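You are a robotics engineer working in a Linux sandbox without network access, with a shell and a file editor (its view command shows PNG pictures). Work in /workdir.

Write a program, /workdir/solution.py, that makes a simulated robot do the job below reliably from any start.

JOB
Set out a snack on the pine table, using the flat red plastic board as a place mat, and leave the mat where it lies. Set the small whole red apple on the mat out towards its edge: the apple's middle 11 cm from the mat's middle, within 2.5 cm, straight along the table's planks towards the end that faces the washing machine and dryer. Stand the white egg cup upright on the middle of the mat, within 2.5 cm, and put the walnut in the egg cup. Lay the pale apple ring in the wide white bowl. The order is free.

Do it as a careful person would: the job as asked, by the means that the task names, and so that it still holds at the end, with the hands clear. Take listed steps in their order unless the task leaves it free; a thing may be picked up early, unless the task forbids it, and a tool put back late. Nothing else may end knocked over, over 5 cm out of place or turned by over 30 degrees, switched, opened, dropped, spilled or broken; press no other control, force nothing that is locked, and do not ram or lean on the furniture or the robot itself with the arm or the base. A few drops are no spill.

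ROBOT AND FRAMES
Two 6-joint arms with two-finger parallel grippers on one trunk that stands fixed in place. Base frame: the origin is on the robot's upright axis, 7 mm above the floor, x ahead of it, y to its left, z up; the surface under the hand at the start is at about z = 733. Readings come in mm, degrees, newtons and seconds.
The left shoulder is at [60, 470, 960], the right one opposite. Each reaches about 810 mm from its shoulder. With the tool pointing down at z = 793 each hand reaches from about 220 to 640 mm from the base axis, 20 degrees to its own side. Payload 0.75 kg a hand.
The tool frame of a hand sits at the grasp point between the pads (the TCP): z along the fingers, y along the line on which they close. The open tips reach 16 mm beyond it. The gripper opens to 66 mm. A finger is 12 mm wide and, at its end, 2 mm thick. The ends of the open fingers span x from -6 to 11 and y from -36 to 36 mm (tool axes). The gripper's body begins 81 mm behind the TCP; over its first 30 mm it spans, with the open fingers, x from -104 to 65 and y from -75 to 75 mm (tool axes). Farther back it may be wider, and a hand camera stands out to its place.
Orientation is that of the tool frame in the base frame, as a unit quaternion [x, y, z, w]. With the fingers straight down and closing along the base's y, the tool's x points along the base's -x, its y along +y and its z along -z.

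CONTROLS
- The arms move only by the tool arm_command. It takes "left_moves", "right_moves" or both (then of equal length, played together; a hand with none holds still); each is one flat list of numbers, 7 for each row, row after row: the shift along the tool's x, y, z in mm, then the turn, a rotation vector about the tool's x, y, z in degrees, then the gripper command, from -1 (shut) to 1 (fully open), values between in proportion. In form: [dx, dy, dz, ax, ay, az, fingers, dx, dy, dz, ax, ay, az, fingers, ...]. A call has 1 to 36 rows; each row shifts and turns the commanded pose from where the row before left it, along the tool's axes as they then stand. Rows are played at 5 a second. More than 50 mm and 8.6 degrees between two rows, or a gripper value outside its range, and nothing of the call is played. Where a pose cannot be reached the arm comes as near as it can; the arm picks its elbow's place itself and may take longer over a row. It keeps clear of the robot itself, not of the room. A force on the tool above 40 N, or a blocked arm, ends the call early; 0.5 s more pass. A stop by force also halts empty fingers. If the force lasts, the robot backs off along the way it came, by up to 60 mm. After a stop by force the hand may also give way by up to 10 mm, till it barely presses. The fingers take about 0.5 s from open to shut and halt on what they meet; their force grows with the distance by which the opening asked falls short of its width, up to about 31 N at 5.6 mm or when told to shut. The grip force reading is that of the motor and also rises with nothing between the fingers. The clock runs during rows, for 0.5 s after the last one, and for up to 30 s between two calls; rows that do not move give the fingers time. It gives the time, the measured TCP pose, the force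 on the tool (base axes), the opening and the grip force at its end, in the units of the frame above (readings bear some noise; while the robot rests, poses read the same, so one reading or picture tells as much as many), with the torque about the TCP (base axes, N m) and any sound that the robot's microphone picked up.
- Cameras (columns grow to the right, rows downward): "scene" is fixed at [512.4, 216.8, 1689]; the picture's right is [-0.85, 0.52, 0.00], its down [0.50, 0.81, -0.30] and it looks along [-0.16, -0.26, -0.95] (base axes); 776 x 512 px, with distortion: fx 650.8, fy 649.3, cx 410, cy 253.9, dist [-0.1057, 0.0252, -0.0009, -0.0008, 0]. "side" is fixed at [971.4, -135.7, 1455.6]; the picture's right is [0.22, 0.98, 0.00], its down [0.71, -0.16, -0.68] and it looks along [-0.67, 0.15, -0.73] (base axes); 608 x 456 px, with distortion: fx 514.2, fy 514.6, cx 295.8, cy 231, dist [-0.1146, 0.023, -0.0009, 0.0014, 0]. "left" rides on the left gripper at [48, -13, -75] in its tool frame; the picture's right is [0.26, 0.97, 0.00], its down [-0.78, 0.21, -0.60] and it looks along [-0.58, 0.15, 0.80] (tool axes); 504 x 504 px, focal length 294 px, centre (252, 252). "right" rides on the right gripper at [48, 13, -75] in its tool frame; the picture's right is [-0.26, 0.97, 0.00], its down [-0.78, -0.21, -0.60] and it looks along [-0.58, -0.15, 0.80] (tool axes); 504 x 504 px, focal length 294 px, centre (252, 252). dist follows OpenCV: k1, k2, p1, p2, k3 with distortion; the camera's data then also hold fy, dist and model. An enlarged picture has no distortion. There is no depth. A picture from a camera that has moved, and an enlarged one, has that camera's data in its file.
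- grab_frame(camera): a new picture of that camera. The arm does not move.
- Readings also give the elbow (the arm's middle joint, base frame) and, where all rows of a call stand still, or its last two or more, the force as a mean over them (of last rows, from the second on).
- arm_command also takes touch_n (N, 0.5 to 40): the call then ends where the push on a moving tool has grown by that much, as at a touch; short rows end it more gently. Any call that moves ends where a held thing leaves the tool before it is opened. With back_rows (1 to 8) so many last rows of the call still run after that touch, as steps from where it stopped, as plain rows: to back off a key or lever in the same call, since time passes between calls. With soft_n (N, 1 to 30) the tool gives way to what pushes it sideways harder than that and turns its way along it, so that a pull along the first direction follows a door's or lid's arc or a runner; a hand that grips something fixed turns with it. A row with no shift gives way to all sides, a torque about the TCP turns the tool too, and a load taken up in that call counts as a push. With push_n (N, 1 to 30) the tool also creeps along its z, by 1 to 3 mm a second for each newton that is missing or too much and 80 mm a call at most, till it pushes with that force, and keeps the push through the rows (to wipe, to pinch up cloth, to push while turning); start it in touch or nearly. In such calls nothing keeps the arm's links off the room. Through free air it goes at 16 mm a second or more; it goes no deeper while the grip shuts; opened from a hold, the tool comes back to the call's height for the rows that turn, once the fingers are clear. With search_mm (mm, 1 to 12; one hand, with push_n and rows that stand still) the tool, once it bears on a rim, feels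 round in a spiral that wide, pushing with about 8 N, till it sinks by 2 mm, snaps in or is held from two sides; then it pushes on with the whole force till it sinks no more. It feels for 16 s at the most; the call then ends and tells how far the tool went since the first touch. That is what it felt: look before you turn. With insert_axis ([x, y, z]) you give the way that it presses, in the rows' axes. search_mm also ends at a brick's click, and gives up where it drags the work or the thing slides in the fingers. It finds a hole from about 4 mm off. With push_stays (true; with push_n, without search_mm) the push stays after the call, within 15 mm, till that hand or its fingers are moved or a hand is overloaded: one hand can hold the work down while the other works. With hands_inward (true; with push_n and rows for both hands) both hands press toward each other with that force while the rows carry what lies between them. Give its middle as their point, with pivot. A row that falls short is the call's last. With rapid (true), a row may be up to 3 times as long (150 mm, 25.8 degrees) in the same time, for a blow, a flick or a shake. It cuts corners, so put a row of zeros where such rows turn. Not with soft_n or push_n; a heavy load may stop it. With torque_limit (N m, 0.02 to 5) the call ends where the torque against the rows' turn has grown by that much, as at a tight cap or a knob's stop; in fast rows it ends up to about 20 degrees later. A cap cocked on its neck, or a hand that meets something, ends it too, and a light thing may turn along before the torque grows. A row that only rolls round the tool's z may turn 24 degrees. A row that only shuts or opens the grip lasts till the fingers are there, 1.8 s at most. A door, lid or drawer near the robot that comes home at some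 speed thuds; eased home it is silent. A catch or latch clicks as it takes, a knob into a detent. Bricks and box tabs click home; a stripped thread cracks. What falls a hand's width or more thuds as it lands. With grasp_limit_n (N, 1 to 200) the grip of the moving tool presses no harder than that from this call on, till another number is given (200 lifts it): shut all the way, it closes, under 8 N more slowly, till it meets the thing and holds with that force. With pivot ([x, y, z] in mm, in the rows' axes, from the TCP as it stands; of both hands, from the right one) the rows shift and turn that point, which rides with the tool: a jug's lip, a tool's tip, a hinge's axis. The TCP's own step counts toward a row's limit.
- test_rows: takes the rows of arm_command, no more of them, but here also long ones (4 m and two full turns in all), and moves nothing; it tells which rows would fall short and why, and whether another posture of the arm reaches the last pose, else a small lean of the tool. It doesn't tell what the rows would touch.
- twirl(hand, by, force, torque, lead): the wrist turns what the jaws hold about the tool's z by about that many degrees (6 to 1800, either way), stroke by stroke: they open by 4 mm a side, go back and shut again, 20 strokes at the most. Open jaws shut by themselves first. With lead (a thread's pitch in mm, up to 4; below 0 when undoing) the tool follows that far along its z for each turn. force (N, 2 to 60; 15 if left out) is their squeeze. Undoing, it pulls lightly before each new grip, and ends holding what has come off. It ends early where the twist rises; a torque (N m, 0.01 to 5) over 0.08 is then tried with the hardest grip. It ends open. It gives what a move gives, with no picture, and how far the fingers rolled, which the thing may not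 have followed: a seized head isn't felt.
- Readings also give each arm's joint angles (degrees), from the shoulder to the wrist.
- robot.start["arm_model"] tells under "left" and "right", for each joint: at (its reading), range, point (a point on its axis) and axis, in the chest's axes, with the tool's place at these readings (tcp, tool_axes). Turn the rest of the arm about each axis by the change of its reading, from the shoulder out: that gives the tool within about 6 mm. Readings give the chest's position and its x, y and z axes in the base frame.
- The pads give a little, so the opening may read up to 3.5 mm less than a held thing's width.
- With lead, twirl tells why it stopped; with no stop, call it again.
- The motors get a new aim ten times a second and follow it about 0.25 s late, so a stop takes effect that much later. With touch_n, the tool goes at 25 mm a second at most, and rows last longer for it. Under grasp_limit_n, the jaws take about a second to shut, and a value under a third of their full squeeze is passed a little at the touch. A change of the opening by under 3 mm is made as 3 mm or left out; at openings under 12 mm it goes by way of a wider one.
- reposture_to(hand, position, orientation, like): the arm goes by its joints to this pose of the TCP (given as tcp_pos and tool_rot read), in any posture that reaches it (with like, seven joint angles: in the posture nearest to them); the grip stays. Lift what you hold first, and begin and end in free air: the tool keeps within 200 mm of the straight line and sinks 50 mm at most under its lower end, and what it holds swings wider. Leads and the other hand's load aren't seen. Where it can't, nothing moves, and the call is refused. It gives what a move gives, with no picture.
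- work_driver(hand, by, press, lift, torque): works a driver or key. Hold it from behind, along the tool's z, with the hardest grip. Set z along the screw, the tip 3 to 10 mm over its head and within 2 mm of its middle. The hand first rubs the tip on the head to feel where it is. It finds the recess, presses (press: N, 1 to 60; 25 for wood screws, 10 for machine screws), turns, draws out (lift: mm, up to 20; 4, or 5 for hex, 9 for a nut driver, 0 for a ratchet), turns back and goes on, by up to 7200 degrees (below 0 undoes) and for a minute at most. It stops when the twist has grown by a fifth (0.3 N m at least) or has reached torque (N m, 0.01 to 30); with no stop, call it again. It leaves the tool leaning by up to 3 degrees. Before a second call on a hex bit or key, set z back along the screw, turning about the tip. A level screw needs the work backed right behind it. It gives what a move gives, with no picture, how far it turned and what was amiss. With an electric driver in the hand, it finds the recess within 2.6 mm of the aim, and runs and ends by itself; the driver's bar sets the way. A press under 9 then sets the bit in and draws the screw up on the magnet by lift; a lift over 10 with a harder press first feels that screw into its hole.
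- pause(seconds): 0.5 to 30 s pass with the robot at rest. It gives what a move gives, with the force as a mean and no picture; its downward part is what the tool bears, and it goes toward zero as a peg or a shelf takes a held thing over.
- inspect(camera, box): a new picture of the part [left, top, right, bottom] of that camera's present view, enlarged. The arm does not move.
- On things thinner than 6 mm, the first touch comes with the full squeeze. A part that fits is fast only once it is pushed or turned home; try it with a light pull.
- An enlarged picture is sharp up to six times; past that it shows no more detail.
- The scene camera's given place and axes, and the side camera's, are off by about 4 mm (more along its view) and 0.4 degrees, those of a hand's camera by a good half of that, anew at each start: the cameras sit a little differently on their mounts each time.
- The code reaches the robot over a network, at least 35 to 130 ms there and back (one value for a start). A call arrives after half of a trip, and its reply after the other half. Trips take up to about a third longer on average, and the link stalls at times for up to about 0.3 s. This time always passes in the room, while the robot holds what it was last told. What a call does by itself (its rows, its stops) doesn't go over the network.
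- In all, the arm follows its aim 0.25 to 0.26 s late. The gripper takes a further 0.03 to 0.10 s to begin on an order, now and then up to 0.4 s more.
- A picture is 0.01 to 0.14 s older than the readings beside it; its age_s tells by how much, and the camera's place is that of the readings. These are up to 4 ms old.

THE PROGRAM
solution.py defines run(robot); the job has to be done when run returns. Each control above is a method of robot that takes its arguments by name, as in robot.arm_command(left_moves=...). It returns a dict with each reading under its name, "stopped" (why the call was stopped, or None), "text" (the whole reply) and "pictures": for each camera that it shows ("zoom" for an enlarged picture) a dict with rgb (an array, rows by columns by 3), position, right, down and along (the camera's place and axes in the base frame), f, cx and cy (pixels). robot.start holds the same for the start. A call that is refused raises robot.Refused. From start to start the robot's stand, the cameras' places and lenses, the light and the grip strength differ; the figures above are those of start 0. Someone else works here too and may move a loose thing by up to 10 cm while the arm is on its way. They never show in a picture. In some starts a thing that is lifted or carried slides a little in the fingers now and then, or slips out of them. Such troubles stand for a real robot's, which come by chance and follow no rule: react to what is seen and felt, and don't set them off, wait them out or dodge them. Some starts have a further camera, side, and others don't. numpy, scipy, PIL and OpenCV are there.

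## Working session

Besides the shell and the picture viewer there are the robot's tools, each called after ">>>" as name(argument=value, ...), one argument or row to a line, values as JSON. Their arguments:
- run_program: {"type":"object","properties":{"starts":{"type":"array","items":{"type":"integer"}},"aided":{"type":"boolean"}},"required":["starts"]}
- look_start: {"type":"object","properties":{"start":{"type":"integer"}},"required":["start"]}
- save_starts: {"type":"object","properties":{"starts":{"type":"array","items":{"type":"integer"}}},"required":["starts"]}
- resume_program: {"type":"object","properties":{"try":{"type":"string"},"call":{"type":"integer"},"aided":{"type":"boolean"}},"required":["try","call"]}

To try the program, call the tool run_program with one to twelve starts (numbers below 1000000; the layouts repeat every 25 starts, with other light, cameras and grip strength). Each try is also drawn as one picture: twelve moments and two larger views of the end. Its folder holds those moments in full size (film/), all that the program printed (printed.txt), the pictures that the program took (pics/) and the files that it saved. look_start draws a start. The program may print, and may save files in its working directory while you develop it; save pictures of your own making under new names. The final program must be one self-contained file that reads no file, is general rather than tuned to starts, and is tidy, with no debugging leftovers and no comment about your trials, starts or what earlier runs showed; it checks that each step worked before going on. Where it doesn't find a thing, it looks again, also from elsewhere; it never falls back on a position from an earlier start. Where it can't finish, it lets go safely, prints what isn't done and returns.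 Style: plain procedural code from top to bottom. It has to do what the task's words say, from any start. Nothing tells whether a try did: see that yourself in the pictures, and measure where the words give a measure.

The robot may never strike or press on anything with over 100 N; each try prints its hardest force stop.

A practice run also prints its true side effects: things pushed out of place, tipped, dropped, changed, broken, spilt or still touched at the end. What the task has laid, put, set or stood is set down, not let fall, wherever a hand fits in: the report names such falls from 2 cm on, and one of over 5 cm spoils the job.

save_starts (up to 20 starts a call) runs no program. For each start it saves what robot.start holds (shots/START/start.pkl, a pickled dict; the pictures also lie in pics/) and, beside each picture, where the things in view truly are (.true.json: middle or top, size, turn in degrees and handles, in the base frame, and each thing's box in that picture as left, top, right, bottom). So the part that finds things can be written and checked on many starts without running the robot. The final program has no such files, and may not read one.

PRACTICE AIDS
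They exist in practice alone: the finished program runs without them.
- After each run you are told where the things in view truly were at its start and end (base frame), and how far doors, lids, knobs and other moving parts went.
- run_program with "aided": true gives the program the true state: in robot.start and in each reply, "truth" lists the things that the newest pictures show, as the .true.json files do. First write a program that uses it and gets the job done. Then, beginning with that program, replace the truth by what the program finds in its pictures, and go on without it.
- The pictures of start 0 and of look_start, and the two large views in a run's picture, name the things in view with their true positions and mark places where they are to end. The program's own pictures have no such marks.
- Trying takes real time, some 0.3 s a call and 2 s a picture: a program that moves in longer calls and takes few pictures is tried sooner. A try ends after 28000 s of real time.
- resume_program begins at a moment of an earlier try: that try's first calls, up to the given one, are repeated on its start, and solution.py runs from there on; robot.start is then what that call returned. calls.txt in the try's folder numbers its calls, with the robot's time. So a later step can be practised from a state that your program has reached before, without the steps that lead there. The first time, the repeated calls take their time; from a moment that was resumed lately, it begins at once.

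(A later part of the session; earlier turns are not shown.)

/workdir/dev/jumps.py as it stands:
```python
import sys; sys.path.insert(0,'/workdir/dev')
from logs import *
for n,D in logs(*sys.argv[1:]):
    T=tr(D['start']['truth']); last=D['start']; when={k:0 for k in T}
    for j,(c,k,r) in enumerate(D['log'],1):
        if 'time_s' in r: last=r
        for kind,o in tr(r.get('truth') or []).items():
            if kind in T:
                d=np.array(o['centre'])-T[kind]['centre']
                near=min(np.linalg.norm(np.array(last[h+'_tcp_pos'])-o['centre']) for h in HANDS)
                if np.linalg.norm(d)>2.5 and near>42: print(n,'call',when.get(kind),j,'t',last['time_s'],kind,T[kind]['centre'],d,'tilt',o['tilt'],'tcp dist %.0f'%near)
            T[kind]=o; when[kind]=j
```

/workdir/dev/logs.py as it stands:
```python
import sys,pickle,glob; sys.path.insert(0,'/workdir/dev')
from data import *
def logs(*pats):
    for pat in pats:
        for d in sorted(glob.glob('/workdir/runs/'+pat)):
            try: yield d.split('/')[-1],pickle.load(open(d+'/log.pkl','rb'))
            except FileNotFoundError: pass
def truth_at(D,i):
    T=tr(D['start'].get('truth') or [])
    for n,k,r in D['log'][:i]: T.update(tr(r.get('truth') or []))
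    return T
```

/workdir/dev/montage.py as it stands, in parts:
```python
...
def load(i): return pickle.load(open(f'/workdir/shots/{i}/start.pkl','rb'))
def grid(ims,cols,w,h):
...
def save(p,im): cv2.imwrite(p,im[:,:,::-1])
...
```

```bash
cd /workdir && cat src/4_arm.py src/5_eye.py src/6_survey.py
```

```text
# ---------------------------------------------------------------- moving an arm

def forward(arm, joints):
    """TCP position, tool axes and Jacobian (per degree) at these joint angles."""
    model = arm['model']
    axes, shift, lines = np.eye(3), arm['chest'], []
    for axis, point, change in zip(model['axis'], model['point'], joints - model['at']):
        lines.append((axes @ axis, axes @ point + shift))
        step = turn(axis * change)
        shift = shift + axes @ (point - step @ point)
        axes = axes @ step
    tcp = axes @ model['tcp'] + shift
    directions, points = np.array(lines).transpose(1, 0, 2)
    jacobian = np.c_[np.radians(np.cross(directions, tcp - points)), directions].T
    return tcp, axes @ model['tool_axes'].T, jacobian


def inverse(arm, position, axes, joints):
    """Joint angles for a tool pose, found from the given ones."""
    for _ in range(40):
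        tcp, now, jacobian = forward(arm, joints)
        error = np.r_[position - tcp, turn_vector(axes @ now.T)]
        if np.abs(error).max() < 0.02:
            break
        step = np.linalg.solve(jacobian.T @ jacobian + 1e-4 * np.eye(7), jacobian.T @ error)
        joints = joints + step * min(1.0, 20 / np.abs(step).max())
    return joints


def new_arm(start, hand):
    model = {key: np.array(value, float) for key, value in start['arm_model'][hand].items()}
    model['tool_axes'] = Rotation.from_matrix(model['tool_axes']).as_matrix()
    chest = np.array(start['chest position'])
    arm = dict(hand=hand, model=model, chest=chest, shoulder=chest + model['point'][1],
               opening=OPEN, parked=False, calibrated=False, mount=None, twist=np.zeros(3),
               offset=np.zeros(3), drags=[])
    read(arm, start)
    arm['aim'] = (arm['tcp'], model['tool_axes'].T)
    return arm


def read(arm, reply):
    hand = arm['hand']
    arm['tcp'] = np.array(reply[hand + '_tcp_pos'], float)
    arm['axes'] = Rotation.from_quat(reply[hand + '_tool_rot']).as_matrix()
    arm['joints'] = inverse(arm, arm['tcp'], arm['axes'], np.array(reply[hand + '_joint angles']))
    arm['width'] = reply[hand + '_gripper_width']
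    arm['support'] = reply[hand + '_contact_force'][2]


def bearing(arm, point):
    """Direction of a point from the arm's shoulder."""
    return np.degrees(np.arctan2(point[1] - arm['shoulder'][1], point[0] - arm['shoulder'][0]))


def from_shoulder(arm, yaw, distance, z):
    return at_height(arm['shoulder'] + turn(yaw * EZ) @ (distance * EX), z)


def tool_axes(yaw, pitch):
    """Fingers pointing down, then raised by `pitch` towards the direction `yaw`."""
    return turn(yaw * EZ) @ np.diag([-1.0, 1.0, -1.0]) @ turn(-pitch * EY)


def play(robot, arm, aims, opening=None, **options):
    """Command a list of poses, one row each."""
    if opening is not None:
        arm['opening'] = float(np.clip(opening, 0, OPEN))
    for first in range(0, len(aims), 36):
        rows = []
        position, axes = arm['aim']
        for new_position, new_axes in aims[first:first + 36]:
            rows += [*(axes.T @ (new_position - position)), *turn_vector(axes.T @ new_axes),
                     2 * arm['opening'] / OPEN - 1]
            position, axes = new_position, new_axes
        try:
            reply = robot.arm_command(**{arm['hand'] + '_moves': [float(v) for v in rows]},
                                      **options)
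        except robot.Refused as refusal:
            raise Setback(f'a move was refused: {refusal}')
        read(arm, reply)
        arm['aim'] = (position, axes)
        if reply['stopped'] or 'out of reach' in reply['text']:
            arm['aim'] = (arm['tcp'], arm['axes'])
            raise Setback(reply['stopped'] or 'a pose was out of reach')


def friction_leads(arm, tcp):
    """How far each joint's aim must lie behind or ahead of it before it starts to move."""
    load = apart(tcp, arm['shoulder']) / 500
    behind = np.array([-0.12, -0.3 - 1.2 * load, 0, -0.25, 0, -0.35, 0])
    ahead = np.array([0.12, 0.9 - 0.6 * load, 0, 0.65, 0, -0.1, 0])
    return behind, ahead


def follow(robot, arm, path, opening=None, **options):
    """Lead the sticky joints through a list of joint angles."""
    before = arm['joints']
    lead = inverse(arm, *arm['aim'], before) - before
    aims = []
    for joints in path:
        step = joints - before
        behind, ahead = friction_leads(arm, forward(arm, joints)[0])
        needed = np.where(step > 0, ahead, behind)
        lead += (needed - lead) * np.minimum(np.abs(step) / 25, 1)
        lead = np.where((np.abs(step) > 0.01) & ((needed - lead) * step > 0), needed, lead)
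        if not aims:
            aims.append(forward(arm, before + lead)[:2])
        aims.append(forward(arm, joints + lead)[:2])
        before = joints
    play(robot, arm, aims + aims[-1:], opening, **options)


def glide(robot, arm, poses, speed=22.0, opening=None, **options):
    """Move in straight lines through poses as the arm reads them; `speed` is in mm a row."""
    position, axes, path = arm['tcp'], arm['axes'], [arm['joints']]
    for goal, goal_axes in poses:
        swing = turn_vector(goal_axes @ axes.T)
        count = int(max(np.linalg.norm(goal - position) / speed, np.linalg.norm(swing) / 4.2)) + 2
        for share in (1 - np.cos(np.linspace(0, np.pi, count + 1)[1:])) / 2:
            point, frame = position + share * (goal - position), turn(share * swing) @ axes
            wrist = point - WRIST * frame[:, 2] - arm['shoulder']
            point = point - unit(wrist) * max(0.0, np.linalg.norm(wrist) - REACH[1] - 12)
            path.append(inverse(arm, point, frame, path[-1]))
        position, axes = goal, goal_axes
    arm['parked'] = False
    follow(robot, arm, path[1:], opening, **options)


def settle(robot, arm, position, axes, tolerance=1.0):
    """Trim the fingertips onto a pose, mainly with the joints that stick least."""
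    weights = np.array([1, 1, 1, 0.5, 0.5, 0.3])
    reluctance = np.diag([0.1, 6.0, 1.0, 0.6, 0.1, 0.03, 0.1])
    for _ in range(4):
        error = np.r_[position + axes @ TIP - arm['tcp'] - arm['axes'] @ TIP,
                      turn_vector(axes @ arm['axes'].T)]
        if np.linalg.norm(error[:3] * [1, 1, 0.8]) < tolerance:
            break
        jacobian = forward(arm, arm['joints'])[2] * weights[:, None]
        if abs(error[2]) < tolerance:
            jacobian[:, 1] = 0
        step = np.linalg.solve(jacobian.T @ jacobian + reluctance, jacobian.T @ (error * weights))
        step[np.abs(step) < 0.04] = 0
        follow(robot, arm, [arm['joints'] + step / 2, arm['joints'] + step])


def touch_down(robot, arm, depth):
    """Sink in small steps till something bears the hand, or by `depth` at most."""
    lowest, drag = arm['tcp'][2] - depth, np.percentile(arm['drags'], 70)
    for _ in range(int(depth / 1.5) + 6):
        if arm['tcp'][2] < lowest or arm['support'] > drag + 2.5:
            break
        position, axes = arm['aim']
        play(robot, arm, [(position - 1.5 * EZ, axes)] * 2)


def park(robot, arm):
    """Fold the arm over the robot's own deck, out of the scene camera's way."""
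    if arm['parked']:
        return
    if arm['tcp'][2] < CRUISE:
        glide(robot, arm, [(at_height(arm['tcp'], CRUISE), arm['axes'])])
    now, yaw = bearing(arm, arm['tcp']), -72 * np.sign(arm['shoulder'][1])
    glide(robot, arm, [(from_shoulder(arm, now, 300, 1020), tool_axes(now, 0)),
                       (from_shoulder(arm, yaw, 230, 1020), tool_axes(yaw, 0))], 28, OPEN)
    arm['parked'] = True


# ---------------------------------------------------------------- where the hand truly is

def finger_section(width, side, z):
    """The corners of a finger's cross-section at z, tool frame; the fingers are wedges."""
    back = min(TIP[2] - z, 56)
    return [[TIP[0] + sign * (4.75 + 0.36 * back), side * (width / 2 + out), z]
            for sign in (-1, 1) for out in (0, 3 + 0.4 * back)]


def measure_mount(arm, pic):
    """The hand camera's shift on its mount (tool frame), from the outline of the fingertips."""
    brightness = blur(np.log(pic['rgb'][..., 0] + 15.0), 1.2)
    slopes = np.dstack(np.gradient(brightness)[::-1])
    edges = [([12.5, 13.05, -9], [7.0, 3.5, 14.8]), ([5.3, 0, 16], [-0.4, 0, 16]),
             ([-2.7, 0.1, 14.8], [-11.3, 2.5, -9])]
    points, normals = [], []
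    for side in (-1, 1):
        for ends in edges:
            line = (np.linspace(*ends, 10) + arm['width'] / 2 * EY) * [1, side, 1]
            line = arm['tcp'] + line @ arm['axes'].T
            course = unit(project(pic, line[-1]) - project(pic, line[0]))
            points += list(line)
            normals += [side * np.array([-course[1], course[0]])] * len(line)
    mount = np.zeros(3)
    for reach, step in ((9, 0.75), (1.5, 0.15)):
        ticks = np.arange(-reach, reach + 0.01, step)
        trials = mount + np.stack(np.meshgrid(ticks, ticks, ticks), -1).reshape(-1, 3)
        pixels = project(pic, np.array(points) - (trials @ arm['axes'].T)[:, None])
        scores = np.tanh((sample(slopes, pixels) * normals).sum(-1) / 0.3).mean(1)
        mount = trials[scores.argmax()]
    return mount if scores.max() > 0.3 else None


def hand_picture(arm, pic):
    """A hand camera's picture with its mount corrected and its fingers masked."""
    if arm['mount'] is None:
        arm['mount'] = measure_mount(arm, pic)
    if arm['mount'] is not None:
        pic = dict(pic, position=pic['position'] + arm['axes'] @ arm['mount'])
    fingers = [np.concatenate([finger_section(arm['width'], side, z) for z in (16, -40, -62)])
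               for side in (-1, 1)]
    return without(pic, [arm['tcp'] + finger @ arm['axes'].T for finger in fingers])


def without(pic, solids):
    """The picture with the convex solids, given by their corners, masked out."""
    clear = np.array(pic.get('clear', np.ones(pic['rgb'].shape[:2])), np.uint8)
    for corners in solids:
        corners = corners[(corners - pic['position']) @ pic['along'] > 5]
        if len(corners) > 2:
            hull = cv2.convexHull(np.round(project(pic, corners)).astype(np.int32))
            cv2.fillConvexPoly(clear, hull, 0)
    return dict(pic, clear=shrink(clear, 3))


def drum(thing, margin):
    """Corners of an upright cylinder round a thing."""
    angles = np.linspace(0, 2 * np.pi, 16, endpoint=False)
    hoop = (thing['radius'] + margin) * np.c_[np.cos(angles), np.sin(angles), 0 * angles]
    return np.concatenate([at_height(thing['centre'], thing[z]) + hoop for z in ('foot', 'top')])


def texture(rgb, mask, sigma):
    """The pattern of about that scale, at an even contrast."""
    def smooth(image, width):
        return blur(image * mask[..., None], width) / (blur(mask, width)[..., None] + 1e-4)

    tone = tones(rgb)[..., :2]
    pattern = smooth(tone, sigma) - smooth(tone, 3 * sigma)
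    return pattern / np.sqrt(smooth(pattern ** 2, 5 * sigma) + 0.012 ** 2) * mask[..., None]


def match_table(pic, world, pivot, error, spread):
    """Refine a hand's error (shift, turn) till its picture of the table fits the scene picture.

    `spread` is the error's expected range. Gives the error and the pictures' correlation.
    """
    things = [thing for thing in world['things'].values() if thing['kind'] != 'ring']
    reference = without(world['picture'], [drum(thing, 3) for thing in things])
    rise = pic['position'][2] - world['table']
    ahead = unit(at_height(pic['along'], 0))
    centre = at_height(pic['position'], world['table']) + ahead * (110 + 0.2 * rise)
    half, expected, likeness = 140 + 0.3 * rise, error, 0.0
    for cells, sigma, rounds in ((30, 1.6, 6), (55, 1.4, 5), (100, 1.2, 5)):
        step = half / cells
        points = square(centre, half, step)
        points[..., 2] += MAT_THICKNESS * (beyond_mat(world['mat'], points) < 2)
        if 'ring' in world['things']:
            ring = world['things']['ring']
            points[apart(points, ring['centre']) < ring['radius'] + 2, 2] = ring['top']
        wanted, known = rectify(reference, points)
        known &= shrink(wanted[..., 0] > 1.05 * wanted[..., 2] + 10, 3)
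        known &= (apart(points, centre) < half) & (beyond_mat(world['mat'], points) < 215)
        for _ in range(rounds):
            view = shifted(pic, turn(error[3:]), pivot, error[:3])
            seen, shown = rectify(without(view, [drum(thing, 2 * step) for thing in things]), points)
            mask = known & shrink(shown & (seen[..., 2] < 240), 3)
            inner = shrink(mask, 3)
            if inner.sum() < 150:
                return expected, 0.0
            old, new = texture(wanted, mask, sigma), texture(seen, mask, sigma)
            rays = (points[inner] - view['position'])[:, None]
            by_y, by_x = [slope[inner] / step for slope in np.gradient((old + new) / 2, axis=(0, 1))]
            by_z = -(by_x * rays[..., 0] + by_y * rays[..., 1]) / rays[..., 2]
            by_shift = np.stack([by_x, by_y, by_z], -1)
            by_turn = np.radians(np.cross((points[inner] - pivot - error[:3])[:, None], by_shift))
            jacobian = np.concatenate([by_shift, by_turn], -1).reshape(-1, 6)
            old, new = old[inner].ravel(), new[inner].ravel()
            weighted = jacobian.T / (1 + ((new - old) / 0.7) ** 2) / 150
            error = error + 1.3 * np.linalg.solve(
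                weighted @ jacobian + np.diag(spread ** -2.0),
                weighted @ (new - old) + (expected - error) / spread ** 2)
            likeness = old @ new / (np.linalg.norm(old) * np.linalg.norm(new) + 1e-9)
    return error, likeness


def calibrate(arm, pic, world):
    """Update how far the hand truly lies from its readings; tells whether that worked."""
    waist = turn(bearing(arm, arm['tcp']) * EZ)
    known = np.r_[arm['offset'], waist @ arm['twist']]
    spread, nudges = np.repeat([3.0, 1.0], 3), [np.zeros(3)]
    if not arm['calibrated']:
        spread, nudges = 4 * spread, nudges + list(3 * np.eye(3)) + list(-3 * np.eye(3))
    for nudge in nudges:
        error, likeness = match_table(pic, world, arm['tcp'], known + np.r_[0, 0, 0, nudge], spread)
        if likeness > 0.55 and np.all(np.abs(error - known) < 3 * spread):
            arm.update(offset=error[:3], twist=waist.T @ error[3:], calibrated=True)
            return True
    return False


def hand_twist(arm, point):
    """The turn from the hand's read axes to its true ones, with the hand at that point."""
    return turn(turn(bearing(arm, point) * EZ) @ arm['twist'])


def as_read(arm, position, axes):
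    """The readings at which the hand truly has this pose."""
    return position - arm['offset'], hand_twist(arm, position).T @ axes


def true_pose(arm):
    return arm['tcp'] + arm['offset'], hand_twist(arm, arm['tcp']) @ arm['axes']


def travel(robot, arm, poses, speed=22.0, opening=None):
    """Move the hand through true poses."""
    glide(robot, arm, [as_read(arm, *pose) for pose in poses], speed, opening)


def arrive(robot, arm, position, axes, tolerance):
    """Move the hand slowly and exactly to a true pose nearby."""
    travel(robot, arm, [(position, axes)], 8)
    settle(robot, arm, *as_read(arm, position, axes), tolerance)


def hand_view(robot, arm, world, load=None):
    """A picture of the hand camera with its true pose; it also updates the hand's error."""
    pic = hand_picture(arm, grab(robot, arm['hand']))
    if load is not None:
        pic = without(pic, [arm['tcp'] + load @ arm['axes'].T])
    calibrate(arm, pic, world)
    return shifted(pic, hand_twist(arm, arm['tcp']), arm['tcp'], arm['offset'])


# ---------------------------------------------------------------- looking over the table

def resting(thing, point, foot):
    """The thing standing at that place with its foot at that height."""
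    kind = thing['kind']
    height = HEIGHT[kind] * (thing['radius'] / RADIUS[kind] if kind in BALLS else 1)
    centre = at_height(point, foot + height * (0.5 if kind in BALLS else 1))
    return dict(thing, centre=centre, foot=foot, top=foot + height)


def seated(thing, eye, world):
    """The thing moved along the line of sight till it rests on what lies there."""
    def on(name, foot):
        level = resting(thing, thing['centre'], foot)['centre'][2]
        return dict(resting(thing, along_ray(eye, thing['centre'], level), foot), seat=name)

    for name, floor in FLOOR.items():
        vessel = world['things'].get(name)
        if vessel and thing['kind'] not in FLOOR:
            inside = on(name, vessel['foot'] + floor)
            if apart(inside['centre'], vessel['centre']) < 0.65 * vessel['radius']:
                return inside
    on_mat = on('mat', world['mat']['centre'][2])
    return on_mat if beyond_mat(world['mat'], on_mat['centre']) < 0 else on('table', world['table'])


def goal_of(thing, world):
    """The thing as it is to lie in the end."""
    kind, middle = thing['kind'], world['mat']['centre']
    if kind in VESSEL:
        vessel = world['things'][VESSEL[kind]]
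        return dict(resting(thing, vessel['centre'], vessel['foot'] + FLOOR[VESSEL[kind]]),
                    seat=VESSEL[kind])
    point = middle + (APPLE_DISTANCE if kind == 'apple' else 0) * world['planks']
    return dict(resting(thing, point, middle[2]), seat='mat')


def merit_of(thing, wood):
    """How much a fitted outline looks like the thing; a ball bulges, unlike knots and shadows."""
    flatness = max(0.0, BULGE.get(thing['kind'], -np.inf) - thing['bulge'])
    return thing['score'] - colour_misfit(thing['kind'], thing['tone'] - wood) - 2.5 * flatness


def doubts(thing, world):
    """How often the hand camera has missed the thing at this place."""
    return sum(kind == thing['kind'] and apart(place, thing['centre']) < 6
               for kind, place in world['missed'])


def locate(pic, enlarge, kind, world):
    """Find a thing in a picture, first where it is expected; None if it is not seen."""
    eye, wood = pic['position'], wood_tone(pic, world)

    def allowed(points):
        free = (apart(points, world['mat']['centre']) < 430) & (points[..., 0] > DECK_FRONT - 30)
        for other in world['things'].values():
            if other['kind'] != 'bowl':
                covered = along_ray(eye, other['centre'], points[0, 0, 2])
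                free &= apart(points, covered) > other['radius'] + 5
        return free

    def examine(point):
        guess = seated(dict(kind=kind, centre=point, radius=RADIUS[kind]), eye, world)['centre']
        view = enlarge(guess, RADIUS[kind] + 30)
        thing = fit_outline(view, kind, guess, likely_radii(kind, 17), 14)
        return dict(seated(thing, eye, world), merit=merit_of(thing, wood))

    def rank(thing):
        return thing['merit'] - 0.2 * doubts(thing, world)

    found = [examine(world['expected'][kind])] if kind in world['expected'] else []
    if not found or rank(found[0]) < LEAST_MERIT[kind] + 0.15:
        places = candidates(pic, kind, world, allowed, 5 if kind in BALLS else 2)
        if VESSEL.get(kind) in world['things']:
            places.append(goal_of(dict(kind=kind, radius=RADIUS[kind]), world)['centre'])
        found += [examine(place) for place in places]
    return max((thing for thing in found if thing['merit'] > LEAST_MERIT[kind]),
               key=rank, default=None)


def search(robot, arms, kind, world):
    """Look for a thing with the hand cameras: where it is expected and beside the mat."""
    across = np.cross(EZ, world['planks'])
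    spots = [world['mat']['centre'] + distance * across for distance in (-200, 200)]
    if kind in world['expected']:
        spots.insert(0, world['expected'][kind])
    for spot in spots:
        arm = min(arms, key=lambda arm: apart(spot, arm['shoulder']))
        yaw, distance = bearing(arm, spot), np.clip(apart(spot, arm['shoulder']) - 40, 250, 440)
        pose = from_shoulder(arm, yaw, distance, world['table'] + 230), tool_axes(yaw, -10)
        for opening in (OPEN, 0):
            travel(robot, arm, [pose], 26, opening)
            view = hand_view(robot, arm, world)
            thing = locate(view, lambda *part: view, kind, world)
            if thing:
                break
        park(robot, arm)
        if thing:
            return thing
    return None


def survey(robot, arms, world):
    """Fold the arms away and find the mat and the things."""
    for arm in arms:
        park(robot, arm)
    camera = world['camera']
    pic = grab(robot, camera)
    world.update(picture=pic, mat=find_mat(pic, world['table']) or world['mat'], things={})
    for kind in RADIUS:
        thing = (locate(pic, lambda *part: close_up(robot, camera, pic, *part), kind, world)
                 or search(robot, arms, kind, world))
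        if thing:
            world['things'][kind] = thing
            world['expected'][kind] = thing['centre']


def get_bearings(robot, arms):
    """Find the mat, the planks' direction, the table's height and the hands' errors."""
    at_start = [dict(arm) for arm in arms]
    views = [hand_picture(arm, robot.start['pictures'][arm['hand']]) for arm in arms]
    for arm in arms:
        park(robot, arm)
    for camera in [name for name in ('scene', 'side') if name in robot.start['pictures']] * 2:
        pic = grab(robot, camera)
        mat = find_mat(pic, ROUGH_TABLE)
        if mat:
            break
    else:
        raise Setback('the mat was not seen')
    world = dict(camera=camera, picture=pic, mat=mat, table=ROUGH_TABLE, things={}, expected={},
                 missed=[])
    rises = [arm['offset'][2] for arm, view in zip(at_start, views) if calibrate(arm, view, world)]
    if rises:
        world['table'] -= np.mean(rises)
        world['mat'] = find_mat(pic, world['table']) or mat
    for arm, before, view in zip(arms, at_start, views):
        before.update(offset=np.zeros(3), calibrated=False)
        if calibrate(before, view, world):
            arm.update(offset=before['offset'], twist=before['twist'], calibrated=True)
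    world['planks'] = plank_direction(pic, world['mat'], world['table'])
    return world
```

```bash
cd /workdir && cat src/7_plan.py src/8_steps.py src/9_run.py; cat dev/rec.py; cat dev/build.sh
```

```text
# ---------------------------------------------------------------- choosing a hand and its poses

def hand_hull(opening):
    """Points on the outside of the fingers and of the hand's body, tool frame."""
    fingers = [corner for side in (-1, 1) for z in (16, 0, -20, -40, -60)
               for corner in finger_section(opening, side, z)]
    outline = [(25, 75), (-25, 75), (45, 50), (65, 25), (65, 0), (-65, 30), (-104, 25)]
    body = [(x, side * y, z) for x, y in outline for side in (-1, 1) for z in (-78, -111)]
    neck = [(x, y, z) for x in (-35, 35) for y in (-35, 35) for z in (-150, -200)]
    return np.array(fingers + body + neck, float)


def gaps(points, world, ignored):
    """The least distance of some points from the robot's deck and from each thing."""
    deck = np.max([points[:, 0] - DECK_FRONT, np.abs(points[:, 1]) - DECK_SIDE,
                   points[:, 2] - DECK_TOP], 0)
    things = [np.maximum(apart(points, thing['centre']) - thing['radius'], points[:, 2] - thing['top'])
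              for kind, thing in world['things'].items()
              if kind not in ignored and thing['seat'] != 'cup']
    return np.min([deck] + things, 1)


def strain(arm, position, axes):
    """How awkward a pose is: the arm stretched or folded, or the wrist straight."""
    wrist = position - WRIST * axes[:, 2] - arm['shoulder']
    distance = np.linalg.norm(wrist)
    if not REACH[0] < distance < REACH[1]:
        return np.inf
    fold = np.degrees(np.arccos(distance / (2 * LINK)))
    forearm = turn(fold * unit(np.cross(EZ, wrist))) @ unit(wrist)
    bend = np.degrees(np.arccos(min(forearm @ axes[:, 2], 1.0)))
    return ((max(0.0, distance - 540, 245 - distance) / 8) ** 2 + (max(0.0, 24 - bend) / 4) ** 2)


def opening_for(thing):
    return min(OPEN, 2 * thing['radius'] + 22)


def way_out(axes):
    """The hand's step back from a thing for each mm that it rises: half up, half along the fingers."""
    return (EZ - axes[:, 2]) / (1 - axes[2, 2])


def pose_cost(arm, thing, axes, world):
    """How bad it is to hold a thing like this where it lies, and to get there."""
    positions = [thing['centre'] - axes @ HOLD[thing['kind']] + rise * way_out(axes)
                 for rise in (0, 30, 75)]
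    cost = max(strain(arm, *as_read(arm, position, axes)) for position in positions[::2])
    if cost == np.inf:
        return cost
    hand, mat = hand_hull(opening_for(thing)), world['mat']
    hull = np.concatenate([position + hand @ axes.T for position in positions])
    over_mat = np.maximum(beyond_mat(mat, hull), hull[:, 2] - mat['centre'][2])
    if thing['seat'] != 'table':
        over_mat = over_mat[np.tile(hand[:, 2] < -30, 3)]
    spaces = np.r_[gaps(hull, world, [thing['kind'], thing['seat']]), over_mat.min()]
    return cost + np.sum((np.maximum(0, 16 - spaces) / 4) ** 2) if spaces.min() > -3 else np.inf


def best_poses(arm, thing, world, long_axis):
    """For each pitch of the fingers, the cost and the axes of the best pose at a thing."""
    poses = {}
    for pitch in range(-20, 56, 5):
        for offset in range(-90, 91, 10):
            axes = tool_axes(bearing(arm, thing['centre']) + offset, pitch)
            cost = (pose_cost(arm, thing, axes, world) + (offset / 35) ** 2 + (pitch / 20) ** 2
                    + 60 * (axes[:, 1] @ long_axis) ** 2)
            if cost < poses.get(pitch, (np.inf,))[0]:
                poses[pitch] = (cost, axes)
    return poses


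def plan_transfer(arms, thing, world):
    """The best hand, its axes at the thing, the goal and its axes there; None if there is no way."""
    kind, goal = thing['kind'], goal_of(thing, world)
    if gaps(drum(goal, 0), world, [kind, goal['seat']]).min() < 0:
        return None
    best, least = None, np.inf
    for arm in arms:
        ends = best_poses(arm, goal, world, np.zeros(3))
        for pitch, (cost, axes) in best_poses(arm, thing, world, thing['long_axis']).items():
            for end_pitch, (end_cost, end_axes) in ends.items():
                tilt = abs(end_pitch - pitch) / (MOST_TILT[kind] + 1)
                if tilt < 1 and cost + end_cost + 8 * tilt ** 2 < least:
                    best, least = (arm, axes, goal, end_axes), cost + end_cost + 8 * tilt ** 2
    return best


# ---------------------------------------------------------------- taking and setting down

def measure_again(view, thing, slack, world):
    """The thing as the hand camera shows it; a rim's size there tells its distance."""
    kind, eye = thing['kind'], view['position']
    radii = thing['radius'] * np.linspace(0.92, 1.1, 19)
    seen = fit_outline(view, kind, thing['centre'], radii, slack)
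    if seen['score'] < 0.3:
        if doubts(thing, world):
            return thing
        world['missed'].append((kind, thing['centre']))
        raise Setback(f'the hand camera does not show the {kind} where it was seen')
    nearness = 1.0 if kind in BALLS else np.clip(seen['radius'] / thing['radius'], 0.97, 1.05)
    shift = eye + (seen['centre'] - eye) / nearness - thing['centre']
    return resting(thing, thing['centre'] + shift, thing['foot'] + shift[2])


def holds(arm, thing):
    return arm['opening'] == 0 and -10 < arm['width'] - 2 * thing['radius'] < 8


def check_grip(arm, thing):
    if not holds(arm, thing):
        raise Setback(f"the {thing['kind']} is not between the fingers")


def straddle(robot, arm, ring, axes, world):
    """Get the fingers down round the ring, which is nearly as wide as they open.

    One tip goes down beside it and nudges it along; then the other swings down beyond it.
    """
    side = min((-1, 1), key=lambda s: pose_cost(arm, ring, axes @ turn(s * RING_TILT * EX), world))
    tilted, tip = axes @ turn(side * RING_TILT * EX), TIP + side * OPEN / 2 * EY
    inward = -side * axes[:, 1]
    beside = ring['centre'] - (ring['radius'] + 6) * inward
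    travel(robot, arm, [(beside + 12 * EZ - tilted @ tip, tilted)], 8)
    arrive(robot, arm, beside - tilted @ tip, tilted, 2.5)
    touch_down(robot, arm, 14)
    position, now = true_pose(arm)
    planted = position + now @ tip
    travel(robot, arm, [(planted + 12 * inward - tilted @ tip, tilted)], 3)
    travel(robot, arm, [(planted + 16 * inward - axes @ tip, axes)], 1.5)
    touch_down(robot, arm, 6)


def take(robot, arm, thing, axes, world):
    """Close in on a thing and grip it; gives its centre in the tool frame."""
    kind = thing['kind']
    reach, back = axes @ HOLD[kind], way_out(axes)
    clear = thing['top'] - (thing['centre'] - reach + axes @ TIP)[2]
    above = thing['centre'] - reach + (clear + 45) * back
    travel(robot, arm, [(at_height(above, CRUISE), axes), (above, axes)], 26, opening_for(thing))
    arm['drags'].append(arm['support'])
    seen = measure_again(hand_view(robot, arm, world), thing, 14, world)
    travel(robot, arm, [(seen['centre'] - reach + (clear + 16) * back, axes)], 8)
    arm['drags'].append(arm['support'])
    seen = measure_again(hand_view(robot, arm, world), dict(
        thing, centre=at_height(seen['centre'], thing['centre'][2])), 10, world)
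    if kind == 'ring':
        straddle(robot, arm, seen, axes, world)
    else:
        arrive(robot, arm, seen['centre'] - reach, axes, 2.2)
    play(robot, arm, [arm['aim']] * 3, 0, grasp_limit_n=SQUEEZE[kind])
    check_grip(arm, thing)
    position, axes = true_pose(arm)
    return axes.T @ (at_height(seen['centre'], thing['centre'][2]) - position) * [1, 0, 1]


def carry(robot, arm, thing, load, end, end_axes, world):
    """Lift a thing and carry it low over the table and over what stands there."""
    start, axes = true_pose(arm)
    hull = np.r_[hand_hull(arm['width']), load]
    swing = turn_vector(end_axes @ axes.T)
    poses = []
    for share in np.linspace(0, 1, 13):
        position, frame = start + share * (end - start), turn(share * swing) @ axes
        position[2] = world['mat']['centre'][2] + 18 - (hull @ frame.T)[:, 2].min()
        while gaps(position + hull @ frame.T, world, [thing['kind']]).min() < 20:
            position[2] += 2
        poses.append((position, frame))
    heights = [position[2] for position, _ in poses]
    way = [(at_height(position, max(heights[max(i - 2, 0):i + 3])), frame)
           for i, (position, frame) in enumerate(poses) if i % 3 == 0]
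    travel(robot, arm, way[:1], 10)
    check_grip(arm, thing)
    travel(robot, arm, way[1:], 18)
    check_grip(arm, thing)


def deliver(robot, arm, thing, hold, load, goal, axes, world):
    """Carry a held thing to a goal and lower it there; `load` is its hull in the tool frame."""
    carry(robot, arm, thing, load, goal['centre'] - axes @ hold, axes, world)
    view = hand_view(robot, arm, world, load)
    centre = goal['centre']
    if goal['seat'] in FLOOR:
        vessel = measure_again(view, world['things'][goal['seat']], 14, world)
        centre = at_height(vessel['centre'], centre[2])
    position = centre - axes @ hold
    if goal['seat'] == 'cup':
        # The fingers cannot open inside the cup, so their tips stay just above its rim.
        position[2] = vessel['top'] + 6 - (axes @ TIP)[2]
        arrive(robot, arm, position + 14 * EZ, axes, 2.0)
        arrive(robot, arm, position, axes, 2.5)
    else:
        travel(robot, arm, [(position + 6 * EZ, axes)], 8)
        touch_down(robot, arm, true_pose(arm)[0][2] - position[2] + 6)
    world['expected'][thing['kind']] = centre


def let_go(robot, arm, room):
    """Open the fingers by `room`, a little higher up if they are hindered, and draw the hand back."""
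    width = arm['width']
    play(robot, arm, [arm['aim']] * 2, width + room)
    if arm['width'] < arm['opening'] - 2.5:
        play(robot, arm, [arm['aim']], width - 2)
        position, axes = true_pose(arm)
        travel(robot, arm, [(position + 7 * EZ, axes)], 3)
        play(robot, arm, [arm['aim']] * 2, width + room)
    position, axes = true_pose(arm)
    travel(robot, arm, [(position + 45 * way_out(axes), axes)], 10)


def transfer(robot, thing, plan, world):
    """Bring a thing to its goal; if that fails on the way, put it back."""
    arm, axes, goal, end_axes = plan
    try:
        hold = take(robot, arm, thing, axes, world)
        load = (drum(thing, 0) - thing['centre']) @ axes + hold
        try:
            deliver(robot, arm, thing, hold, load, goal, end_axes, world)
        except Setback:
            play(robot, arm, [arm['aim']] * 3)
            if holds(arm, thing):
                deliver(robot, arm, thing, hold, load, thing, axes, world)
            raise
    finally:
        let_go(robot, arm, 7 if goal['seat'] == 'cup' else 14)


# ---------------------------------------------------------------- the job

def in_place(kind, world, tolerance):
    thing = world['things'].get(kind)
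    if thing is None or thing['seat'] != VESSEL.get(kind, 'mat'):
        return False
    return kind in VESSEL or apart(thing['centre'], goal_of(thing, world)['centre']) < tolerance


def next_step(arms, world, tries):
    """The first thing that is out of place and can be brought there, and the plan for it."""
    things = world['things']
    for kind in ORDER:
        seen = kind in things and VESSEL.get(kind, kind) in things
        if seen and tries[kind] < TRIES and not in_place(kind, world, TOLERANCE - 7):
            plan = plan_transfer(arms, things[kind], world)
            if plan:
                return kind, plan
    return None, None


def run(robot):
    arms = [new_arm(robot.start, hand) for hand in HANDS]
    try:
        world = get_bearings(robot, arms)
    except Setback as setback:
        print(f'Nothing is done: {setback}.')
        return
    tries = dict.fromkeys(ORDER, 0)
    for _ in range(len(ORDER) * TRIES + 3):
        try:
            survey(robot, arms, world)
            kind, plan = next_step(arms, world, tries)
            if plan is None:
                break
            tries[kind] += 1
            transfer(robot, world['things'][kind], plan, world)
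        except Setback as setback:
            print(f'Looking again: {setback}.')
    for kind in ORDER:
        if not in_place(kind, world, TOLERANCE):
            print(f'Not done: the {kind} is not seen in its place.')


import pickle as _pk, copy as _cp, time as _tm
np.set_printoptions(precision=1,suppress=True,linewidth=200)
_LOG=[]; _CALLS=[]; _NOTES=[]; _T={}
_NM={'apple':'apple','walnut':'walnut','egg cup':'cup','apple ring':'ring','bowl':'bowl','plastic board':'mat'}
def _note(*a): _NOTES.append(f"[{len(_LOG)}] "+' '.join(str(x) for x in a))
def _truth(r):
    for o in r.get('truth') or []:
        if 'centre' in o and o['name'] in _NM: _T[_NM[o['name']]]=o
class _Rec:
    def __init__(s,r): s._r=r; s.start=r.start; s.Refused=r.Refused; _truth(r.start)
    def __getattr__(s,n):
        f=getattr(s._r,n)
        def g(**k):
            r=f(**k); _LOG.append((n,k,r)); _truth(r)
            if r.get('stopped'): _note('STOPPED',r['stopped'])
            return r
        return g
def _wrap(name,after,keep=False):
    if name not in globals(): return
    f=globals()[name]
    def g(*a,**k):
        if keep: _CALLS.append((name,len(_LOG),[_snap(x) for x in a]))
        try: r=f(*a,**k)
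        except Setback as e:
            _note(name,'SETBACK',e); raise
        try: after(r,*a,**k)
        except Exception as e: _note('dev error',name,repr(e))
        return r
    globals()[name]=g
def _snap(x):
    if isinstance(x,dict): return {k:_snap(v) for k,v in x.items()}
    if isinstance(x,_Rec) or callable(x): return None
    return x
def _tt(k): return (_T[k]['centre'],_T[k]['size'],'tilt',_T[k].get('tilt')) if k in _T else ''
def _yp(ax): return 'yaw %.0f pitch %.0f'%(np.degrees(np.arctan2(-ax[0,1],ax[1,1])),np.degrees(np.arcsin(-ax[2,0])))
_wrap('locate',lambda r,pic,e,kind,w:_note('locate',kind,None if r is None else (r['centre'],'r %.1f sc %.2f merit %.2f'%(r['radius'],r['score'],r['merit']),r['seat']),'true',_tt(kind)),True)
_wrap('fit_outline',lambda r,pic,kind,g,radii,*a,**k:_note('   fit',kind,'sc %.2f r %.1f/%.1f bulge %.2f'%(r['score'],r['radius'],np.mean(radii),r['bulge']),'at',g,'d',r['centre']-g,'tone',[round(float(t),2) for t in r['tone']]),True)
_wrap('match_table',lambda r,*a:_note('      match %.2f'%r[1],r[0]))
_wrap('calibrate',lambda r,arm,*a:_note('   calibrate',arm['hand'],r,arm['offset'],arm['twist'],'mount',arm['mount']),True)
_wrap('plan_transfer',lambda r,arms,t,w:_note('PLAN',t['kind'],None if r is None else (r[0]['hand'],_yp(r[1]),'bearing %.0f'%bearing(r[0],t['centre']),'->',_yp(r[3]),'bearing %.0f'%bearing(r[0],r[2]['centre']),'goal',r[2]['centre'])),True)
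_wrap('settle',lambda r,robot,arm,p,ax,*a:_note('   settled err',arm['tcp']+arm['axes']@TIP-p-ax@TIP,'rot',turn_vector(arm['axes']@ax.T),'F',_LOG[-1][2].get(arm['hand']+'_contact_force'),'q',arm['joints'].round()))
_wrap('glide',lambda r,robot,arm,poses,*a,**k:_note('   glide to',poses[-1][0],'err',arm['tcp']-poses[-1][0],'F',_LOG[-1][2].get(arm['hand']+'_contact_force')))
_wrap('check_grip',lambda r,arm,t:_note('   grip',t['kind'],arm['width'],'exp %.1f'%(2*t['radius']),'force',_LOG[-1][2].get(arm['hand']+'_finger_force')))
_wrap('take',lambda r,robot,arm,t,*a:_note('TAKEN',t['kind'],r))
_wrap('transfer',lambda r,robot,t,*a:_note('SET DOWN',t['kind'],_tt(t['kind'])))
_wrap('get_bearings',lambda r,*a:_note('table %.1f'%r['table'],'mat',r['mat']['centre'],'planks',r['planks']*100,'true',_tt('mat')))
def _td(r,robot,arm,d):
    h=arm['hand']; out=[]
    for n,k,x in _LOG[::-1]:
        if n!='arm_command': continue
        out.append('%.1f/%.1f'%(x[h+'_tcp_pos'][2],x[h+'_contact_force'][2]))
        if len(k[h+'_moves'])!=14: break
    p,ax=true_pose(arm)
    _note('   touch','depth %.1f'%d,' '.join(out[::-1]),'tips z',[round(float((p+ax@(TIP+s*arm['width']/2*EY))[2]),1) for s in(-1,1)])
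_wrap('touch_down',_td)
_wrap('measure_again',lambda r,v,t,s,w:_note('   again',t['kind'],r['centre']-t['centre'],'foot %.1f'%r['foot'],'true',_tt(t['kind'])))
_wrap('merit_of',lambda r,t,w:_note('      merit %.2f'%r,[round(float(x),2) for x in t['tone']-w]),True)
_wrap('search',lambda r,robot,arms,k,w:_note('SEARCH',k,r and r['centre']))
_wrap('let_go',lambda r,robot,arm,*a:_note('   let go',[(x[arm['hand']+'_gripper_width'],round(k[arm['hand']+'_moves'][-1]*33+33,1)) for n,k,x in _LOG[-5:] if n=='arm_command' and arm['hand']+'_moves' in k]))
_run=run
def run(robot):
    t0=_tm.process_time()
    try: _run(_Rec(robot))
    finally:
        _note('cpu %.0f'%(_tm.process_time()-t0))
        open('notes.txt','w').write('\n'.join(_NOTES).replace('array(','(')+'\n')
        _pk.dump(dict(start=robot.start,log=_LOG,calls=_CALLS),open('log.pkl','wb'))
#!/bin/sh
cd /workdir; cat src/*.py > dev/lib.py
if [ "$1" = final ]; then cp dev/lib.py solution.py; else cat dev/lib.py dev/rec.py > solution.py; fi
python3 -m py_compile solution.py && wc -l solution.py
```

```bash
cd /workdir && for s in 7 31 33; do echo == $s; grep -n -B7 -A1 SETBACK runs/012_start$s/notes.txt | cut -c1-220 | head -14; done; python3 dev/jumps.py '012*' | head -30
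```

```text
== 7
187-[118]       merit 0.62 [-0.47, -0.13, 0.21]
188-[118] locate walnut (([282.2, 190.4, 752.9]), 'r 17.5 sc 0.62 merit 0.62', 'table') true ([283.0, 189.0, 753.0], [39.0, 35.0, 33.0], 'tilt', 0)
189-[118] PLAN walnut ('left', 'yaw -52 pitch -5', 'bearing -52', '->', 'yaw -56 pitch 20', 'bearing -56', 'goal', ([400.5, -37. , 795.9]))
190-[119]    glide to [286.  181.3 828.7] err [-1.3 -0.2  2.1] F [2.4, -3.9, 6.3]
191-[120]       match 0.52 [-0.6  4.8  1.2  1.3  0.7 -0.5]
192-[120]    calibrate left False [0.1 4.3 1.1] [0.4 1.5 0.1] mount [-0.3 -2.  -0.3]
193-[120]    fit walnut sc 0.03 r 17.4/17.6 bulge 0.02 at [282.2 190.4 752.9] d [ 0.7  4.6 -0.4] tone [5.21, 0.43, -0.84]
194:[120] measure_again SETBACK the hand camera does not show the walnut where it was seen
195:[120] take SETBACK the hand camera does not show the walnut where it was seen
196-[122]    glide to [285.8 180.  875.5] err [0.5 0.9 0. ] F [-2.7, 2.7, -10.5]
197-[122]    let go [(57.0, 56.9), (64.2, 64.0), (64.2, 64.0)]
198:[122] transfer SETBACK the hand camera does not show the walnut where it was seen
199-[123]    glide to [286.3 180.9 905. ] err [-0.7  1.2  0.5] F [-1.6, 1.5, -8.9]
== 31
51-[22]       merit -0.57 [-0.68, -0.41, 0.74]
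52-[22] locate walnut (([277.4, 201.3, 762.6]), 'r 17.1 sc 0.63 merit 0.63', 'table') true ([271.0, 210.0, 763.0], [39.0, 35.0, 33.0], 'tilt', 0)
53-[22] PLAN apple ('right', 'yaw 77 pitch 25', 'bearing 37', '->', 'yaw 45 pitch 25', 'bearing 45', 'goal', ([501.9, -23.4, 780.5]))
54-[23]    glide to [ 370.2 -240.5  855.3] err [-1.   0.2  1.3] F [3.0, 1.6, 7.5]
55-[24]       match -0.02 [ 5.7 -2.9 -3.8 -3.8  0.  -1.3]
56-[24]    calibrate right False [ 6.5 -5.4 -4.4] [-3.5  2.2 -1.3] mount [ 0.7 -0.3 -2.3]
57-[24]    fit apple sc 0.27 r 24.2/23.5 bulge 0.03 at [ 380.4 -230.1  768.5] d [11.8 -6.8 -1.4] tone [5.13, 0.45, -1.12]
58:[24] measure_again SETBACK the hand camera does not show the apple where it was seen
59:[24] take SETBACK the hand camera does not show the apple where it was seen
60-[26]    glide to [ 366.9 -250.2  901.6] err [0.3 0.1 1. ] F [0.0, 1.8, -10.3]
61-[26]    let go [(65.9, 66.0), (65.9, 66.0), (65.9, 66.0)]
62:[26] transfer SETBACK the hand camera does not show the apple where it was seen
63-[27]    glide to [ 367.2 -250.1  905. ] err [-0.3 -0.1  0.3] F [-2.2, -0.1, -10.7]
== 33
51-[22]       merit 0.19 [-0.83, -0.26, 0.65]
52-[22] locate walnut (([280.9, 220.3, 753.8]), 'r 17.7 sc 0.58 merit 0.58', 'table') true ([284.0, 215.0, 753.0], [39.0, 35.0, 33.0], 'tilt', 0)
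53-[22] PLAN apple ('right', 'yaw 66 pitch 40', 'bearing 36', '->', 'yaw 36 pitch 40', 'bearing 46', 'goal', ([522.5,   9.9, 770.8]))
54-[23]    glide to [ 409.9 -245.4  838.3] err [0.8 0.6 0.9] F [4.1, 0.1, 6.4]
55-[24]       match 0.03 [-3.3 11.1  0.1 -0.9 -3.1  0.8]
56-[24]    calibrate right False [-3.9 12.4  0.8] [-2.1 -2.1  0.8] mount [-2.9  0.1  2.7]
57-[24]    fit apple sc 0.30 r 22.3/23.1 bulge 0.07 at [ 417.  -207.9  758.8] d [5.4 7.3 9. ] tone [4.78, 0.55, -1.03]
58:[24] measure_again SETBACK the hand camera does not show the apple where it was seen
59:[24] take SETBACK the hand camera does not show the apple where it was seen
60-[26]    glide to [ 404.2 -259.9  884.2] err [-3.6 -0.2 -0.8] F [13.1, 5.9, -6.2]
61-[26]    let go [(65.9, 66.0), (65.9, 66.0), (65.9, 66.0)]
62:[26] transfer SETBACK the hand camera does not show the apple where it was seen
63-[27]    glide to [ 400.6 -260.1  905. ] err [-0.9 -1.2 -2.2] F [-1.7, 1.1, -10.4]
012_start7 call 118 119 t 170.6 walnut [283.0, 189.0, 753.0] [-1. 64.  1.] tilt 6 tcp dist 105
012_start7 call 120 121 t 173.6 walnut [282.0, 251.0, 753.0] [ 1. 25.  0.] tilt 0 tcp dist 122
```

```bash
cd /workdir && cat dev/hp.py; for s in 31 33; do echo == $s; grep -n -E "locate apple|again apple|fit apple|calibrate|TAKEN|grip" runs/012_start$s/notes.txt | cut -c1-200 | head -24; done; python3 dev/hp.py 012_start31 
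```

```text
import sys,pickle; sys.path.insert(0,'/workdir/dev')
from montage import *
D=pickle.load(open(sys.argv[1]+'/log.pkl','rb'))
want=[int(a) for a in sys.argv[2:]]
ims=[]
for i,(n,k,r) in enumerate(D['log'],1):
    if (want and i in want) or (not want and n=='grab_frame' and k['camera'] in('left','right')):
        for p in r['pictures'].values(): ims.append((i,p['rgb']))
c=min(len(ims),4 if len(ims)>6 else 3); w=1400//max(c,3)
save('/workdir/dev/v.png',grid(ims,c,w,w))
== 31
4:[3]    calibrate left True [ 3.5 -4.6 -6.4] [-0.5 -0.6 -0.9] mount None
6:[3]    calibrate right True [ 7.7 -7.3 -7.2] [-2.9  2.  -1.3] mount None
8:[3]    calibrate left True [ 3.6 -6.3 -2.4] [-0.5 -0.6 -1. ] mount None
10:[3]    calibrate right True [ 6.5 -5.4 -4.4] [-3.5  2.2 -1.3] mount None
29:[12]    fit apple sc 0.75 r 23.2/24.0 bulge 0.16 at [ 381.4 -229.4  769.3] d [-1.  -0.6  0. ] tone [5.04, 0.61, -1.03]
31:[13]    fit apple sc 0.51 r 23.3/24.0 bulge -0.04 at [355.9 228.1 769.3] d [-2.1 -0.2 -0.1] tone [4.7, 0.57, -0.94]
33:[14]    fit apple sc 0.29 r 25.5/24.0 bulge 0.03 at [ 205.9 -251.9  769.3] d [ 0.4 -0.3 -0. ] tone [4.9, 0.57, -0.97]
35:[15]    fit apple sc 0.34 r 21.8/24.0 bulge 0.01 at [ 346.9 -221.9  769.3] d [-0.8 -0.8  0.1] tone [4.68, 0.61, -0.88]
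37:[16]    fit apple sc 0.21 r 22.8/24.0 bulge -0.06 at [205.9 363.1 769.3] d [ 0.5 -2.5 -1.4] tone [4.95, 0.56, -0.97]
39:[16] locate apple (([ 380.4, -230.1,  768.5]), 'r 23.2 sc 0.75 merit 0.75', 'table') true ([378.0, -227.0, 768.0], [48.0, 48.0, 44.0], 'tilt', 0)
56:[24]    calibrate right False [ 6.5 -5.4 -4.4] [-3.5  2.2 -1.3] mount [ 0.7 -0.3 -2.3]
57:[24]    fit apple sc 0.27 r 24.2/23.5 bulge 0.03 at [ 380.4 -230.1  768.5] d [11.8 -6.8 -1.4] tone [5.13, 0.45, -1.12]
74:[33]    fit apple sc 0.75 r 23.2/24.0 bulge 0.16 at [ 380.4 -230.   769.3] d [ 0.  0. -0.] tone [5.04, 0.61, -1.03]
76:[33] locate apple (([ 380.4, -230.1,  768.5]), 'r 23.2 sc 0.75 merit 0.75', 'table') true ([378.0, -227.0, 768.0], [48.0, 48.0, 44.0], 'tilt', 0)
83:[36]    calibrate right False [ 6.5 -5.4 -4.4] [-3.5  2.2 -1.3] mount [ 0.7 -0.3 -2.3]
84:[36]    fit apple sc 0.23 r 23.8/23.4 bulge 0.03 at [ 380.4 -230.1  768.5] d [12.2 -6.2 -1. ] tone [5.15, 0.45, -1.12]
85:[36]    again apple [0. 0. 0.] foot 746.8 true ([378.0, -227.0, 768.0], [48.0, 48.0, 44.0], 'tilt', 0)
88:[38]    calibrate right False [ 6.5 -5.4 -4.4] [-3.5  2.2 -1.3] mount [ 0.7 -0.3 -2.3]
89:[38]    fit apple sc 0.05 r 23.6/23.4 bulge -0.06 at [ 380.4 -230.1  768.5] d [ 4.4 -5.1 -2.6] tone [4.81, 0.48, -1.13]
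90:[38]    again apple [0. 0. 0.] foot 746.8 true ([378.0, -227.0, 768.0], [48.0, 48.0, 44.0], 'tilt', 0)
93:[42]    grip apple 46.4 exp 46.4 force 5.3
94:[42] TAKEN apple [ 2.7 -0.   1.9]
96:[43]    grip apple 46.4 exp 46.4 force 5.4
98:[44]    grip apple 45.7 exp 46.4 force 7.3
== 33
4:[3]    calibrate left True [-4.   5.3  2.1] [-1.6  0.9  1.7] mount None
6:[3]    calibrate right True [-3.  12.5  3.1] [-1.9 -2.   0.7] mount None
8:[3]    calibrate left True [-3.4  5.6  0.8] [-1.7  1.   1.7] mount None
10:[3]    calibrate right True [-3.9 12.4  0.8] [-2.1 -2.1  0.8] mount None
29:[12]    fit apple sc 0.81 r 22.8/24.0 bulge 0.18 at [ 417.2 -208.3  759.9] d [-0.3  0.5 -0.1] tone [4.82, 0.5, -1.1]
31:[13]    fit apple sc 0.54 r 24.8/24.0 bulge -0.01 at [355.7 255.2 759.9] d [-0.9  1.5  0.3] tone [4.65, 0.33, -0.81]
33:[14]    fit apple sc 0.39 r 22.4/24.0 bulge 0.01 at [ 382.7 -202.3  759.9] d [-0.3  1.1 -0.2] tone [4.6, 0.38, -0.89]
35:[15]    fit apple sc 0.27 r 21.2/24.0 bulge -0.10 at [259.7 226.7 759.9] d [-0.1 -0.6 -0.1] tone [4.41, 0.36, -0.79]
37:[16]    fit apple sc 0.21 r 22.5/24.0 bulge -0.01 at [189.2 121.7 759.9] d [0.3 1.  0.1] tone [4.69, 0.4, -0.97]
39:[16] locate apple (([ 417. , -207.9,  758.8]), 'r 22.8 sc 0.81 merit 0.81', 'table') true ([418.0, -214.0, 758.0], [47.0, 47.0, 43.0], 'tilt', 0)
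56:[24]    calibrate right False [-3.9 12.4  0.8] [-2.1 -2.1  0.8] mount [-2.9  0.1  2.7]
57:[24]    fit apple sc 0.30 r 22.3/23.1 bulge 0.07 at [ 417.  -207.9  758.8] d [5.4 7.3 9. ] tone [4.78, 0.55, -1.03]
74:[33]    fit apple sc 0.82 r 22.8/24.0 bulge 0.18 at [ 416.9 -207.7  759.9] d [-0.  0. -0.] tone [4.82, 0.5, -1.1]
76:[33] locate apple (([ 417. , -207.9,  758.8]), 'r 22.8 sc 0.82 merit 0.82', 'table') true ([418.0, -214.0, 758.0], [47.0, 47.0, 43.0], 'tilt', 0)
83:[36]    calibrate right False [-3.9 12.4  0.8] [-2.1 -2.1  0.8] mount [-2.9  0.1  2.7]
84:[36]    fit apple sc 0.30 r 22.3/23.0 bulge 0.07 at [ 417.  -207.9  758.8] d [5.3 7.5 9. ] tone [4.72, 0.55, -1.03]
85:[36]    again apple [0. 0. 0.] foot 737.4 true ([418.0, -214.0, 758.0], [47.0, 47.0, 43.0], 'tilt', 0)
88:[38]    calibrate right False [-3.9 12.4  0.8] [-2.1 -2.1  0.8] mount [-2.9  0.1  2.7]
89:[38]    fit apple sc 0.22 r 21.7/23.0 bulge 0.03 at [ 417.  -207.9  758.8] d [2.5 3.2 5.1] tone [4.64, 0.53, -1.02]
90:[38]    again apple [0. 0. 0.] foot 737.4 true ([418.0, -214.0, 758.0], [47.0, 47.0, 43.0], 'tilt', 0)
93:[41]    grip apple 42.1 exp 45.6 force 6.0
94:[41] TAKEN apple [2.1 0.  3.1]
96:[42]    grip apple 42.1 exp 45.6 force 6.3
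98:[43]    grip apple 42.1 exp 45.6 force 6.3Traceback (most recent call last):
  File "/workdir/dev/hp.py", line 3, in <module>
    D=pickle.load(open(sys.argv[1]+'/log.pkl','rb'))
                  ~~~~^^^^^^^^^^^^^^^^^^^^^^^^^^^^^
FileNotFoundError: [Errno 2] No such file or directory: '012_start31/log.pkl'
```

```bash
cd /workdir && cat > dev/hp2.py <<'EOF'
import sys,pickle; sys.path.insert(0,'/workdir/dev')
from montage import *
ims=[]
for a in sys.argv[1:]:
    run,cs=a.split(':'); D=pickle.load(open('/workdir/runs/'+run+'/log.pkl','rb'))
    for c in cs.split(','):
        for p in D['log'][int(c)-1][2]['pictures'].values(): ims.append((run+':'+c,p['rgb']))
c=min(len(ims),4 if len(ims)>6 else 3) if len(ims)!=4 else 4; w=1400//max(c,3)
save('/workdir/dev/v.png',grid(ims,c,w,w))
EOF
python3 dev/hp2.py 012_start31:3,24,38 012_start33:3,24,38
```

```text
(no output)
```

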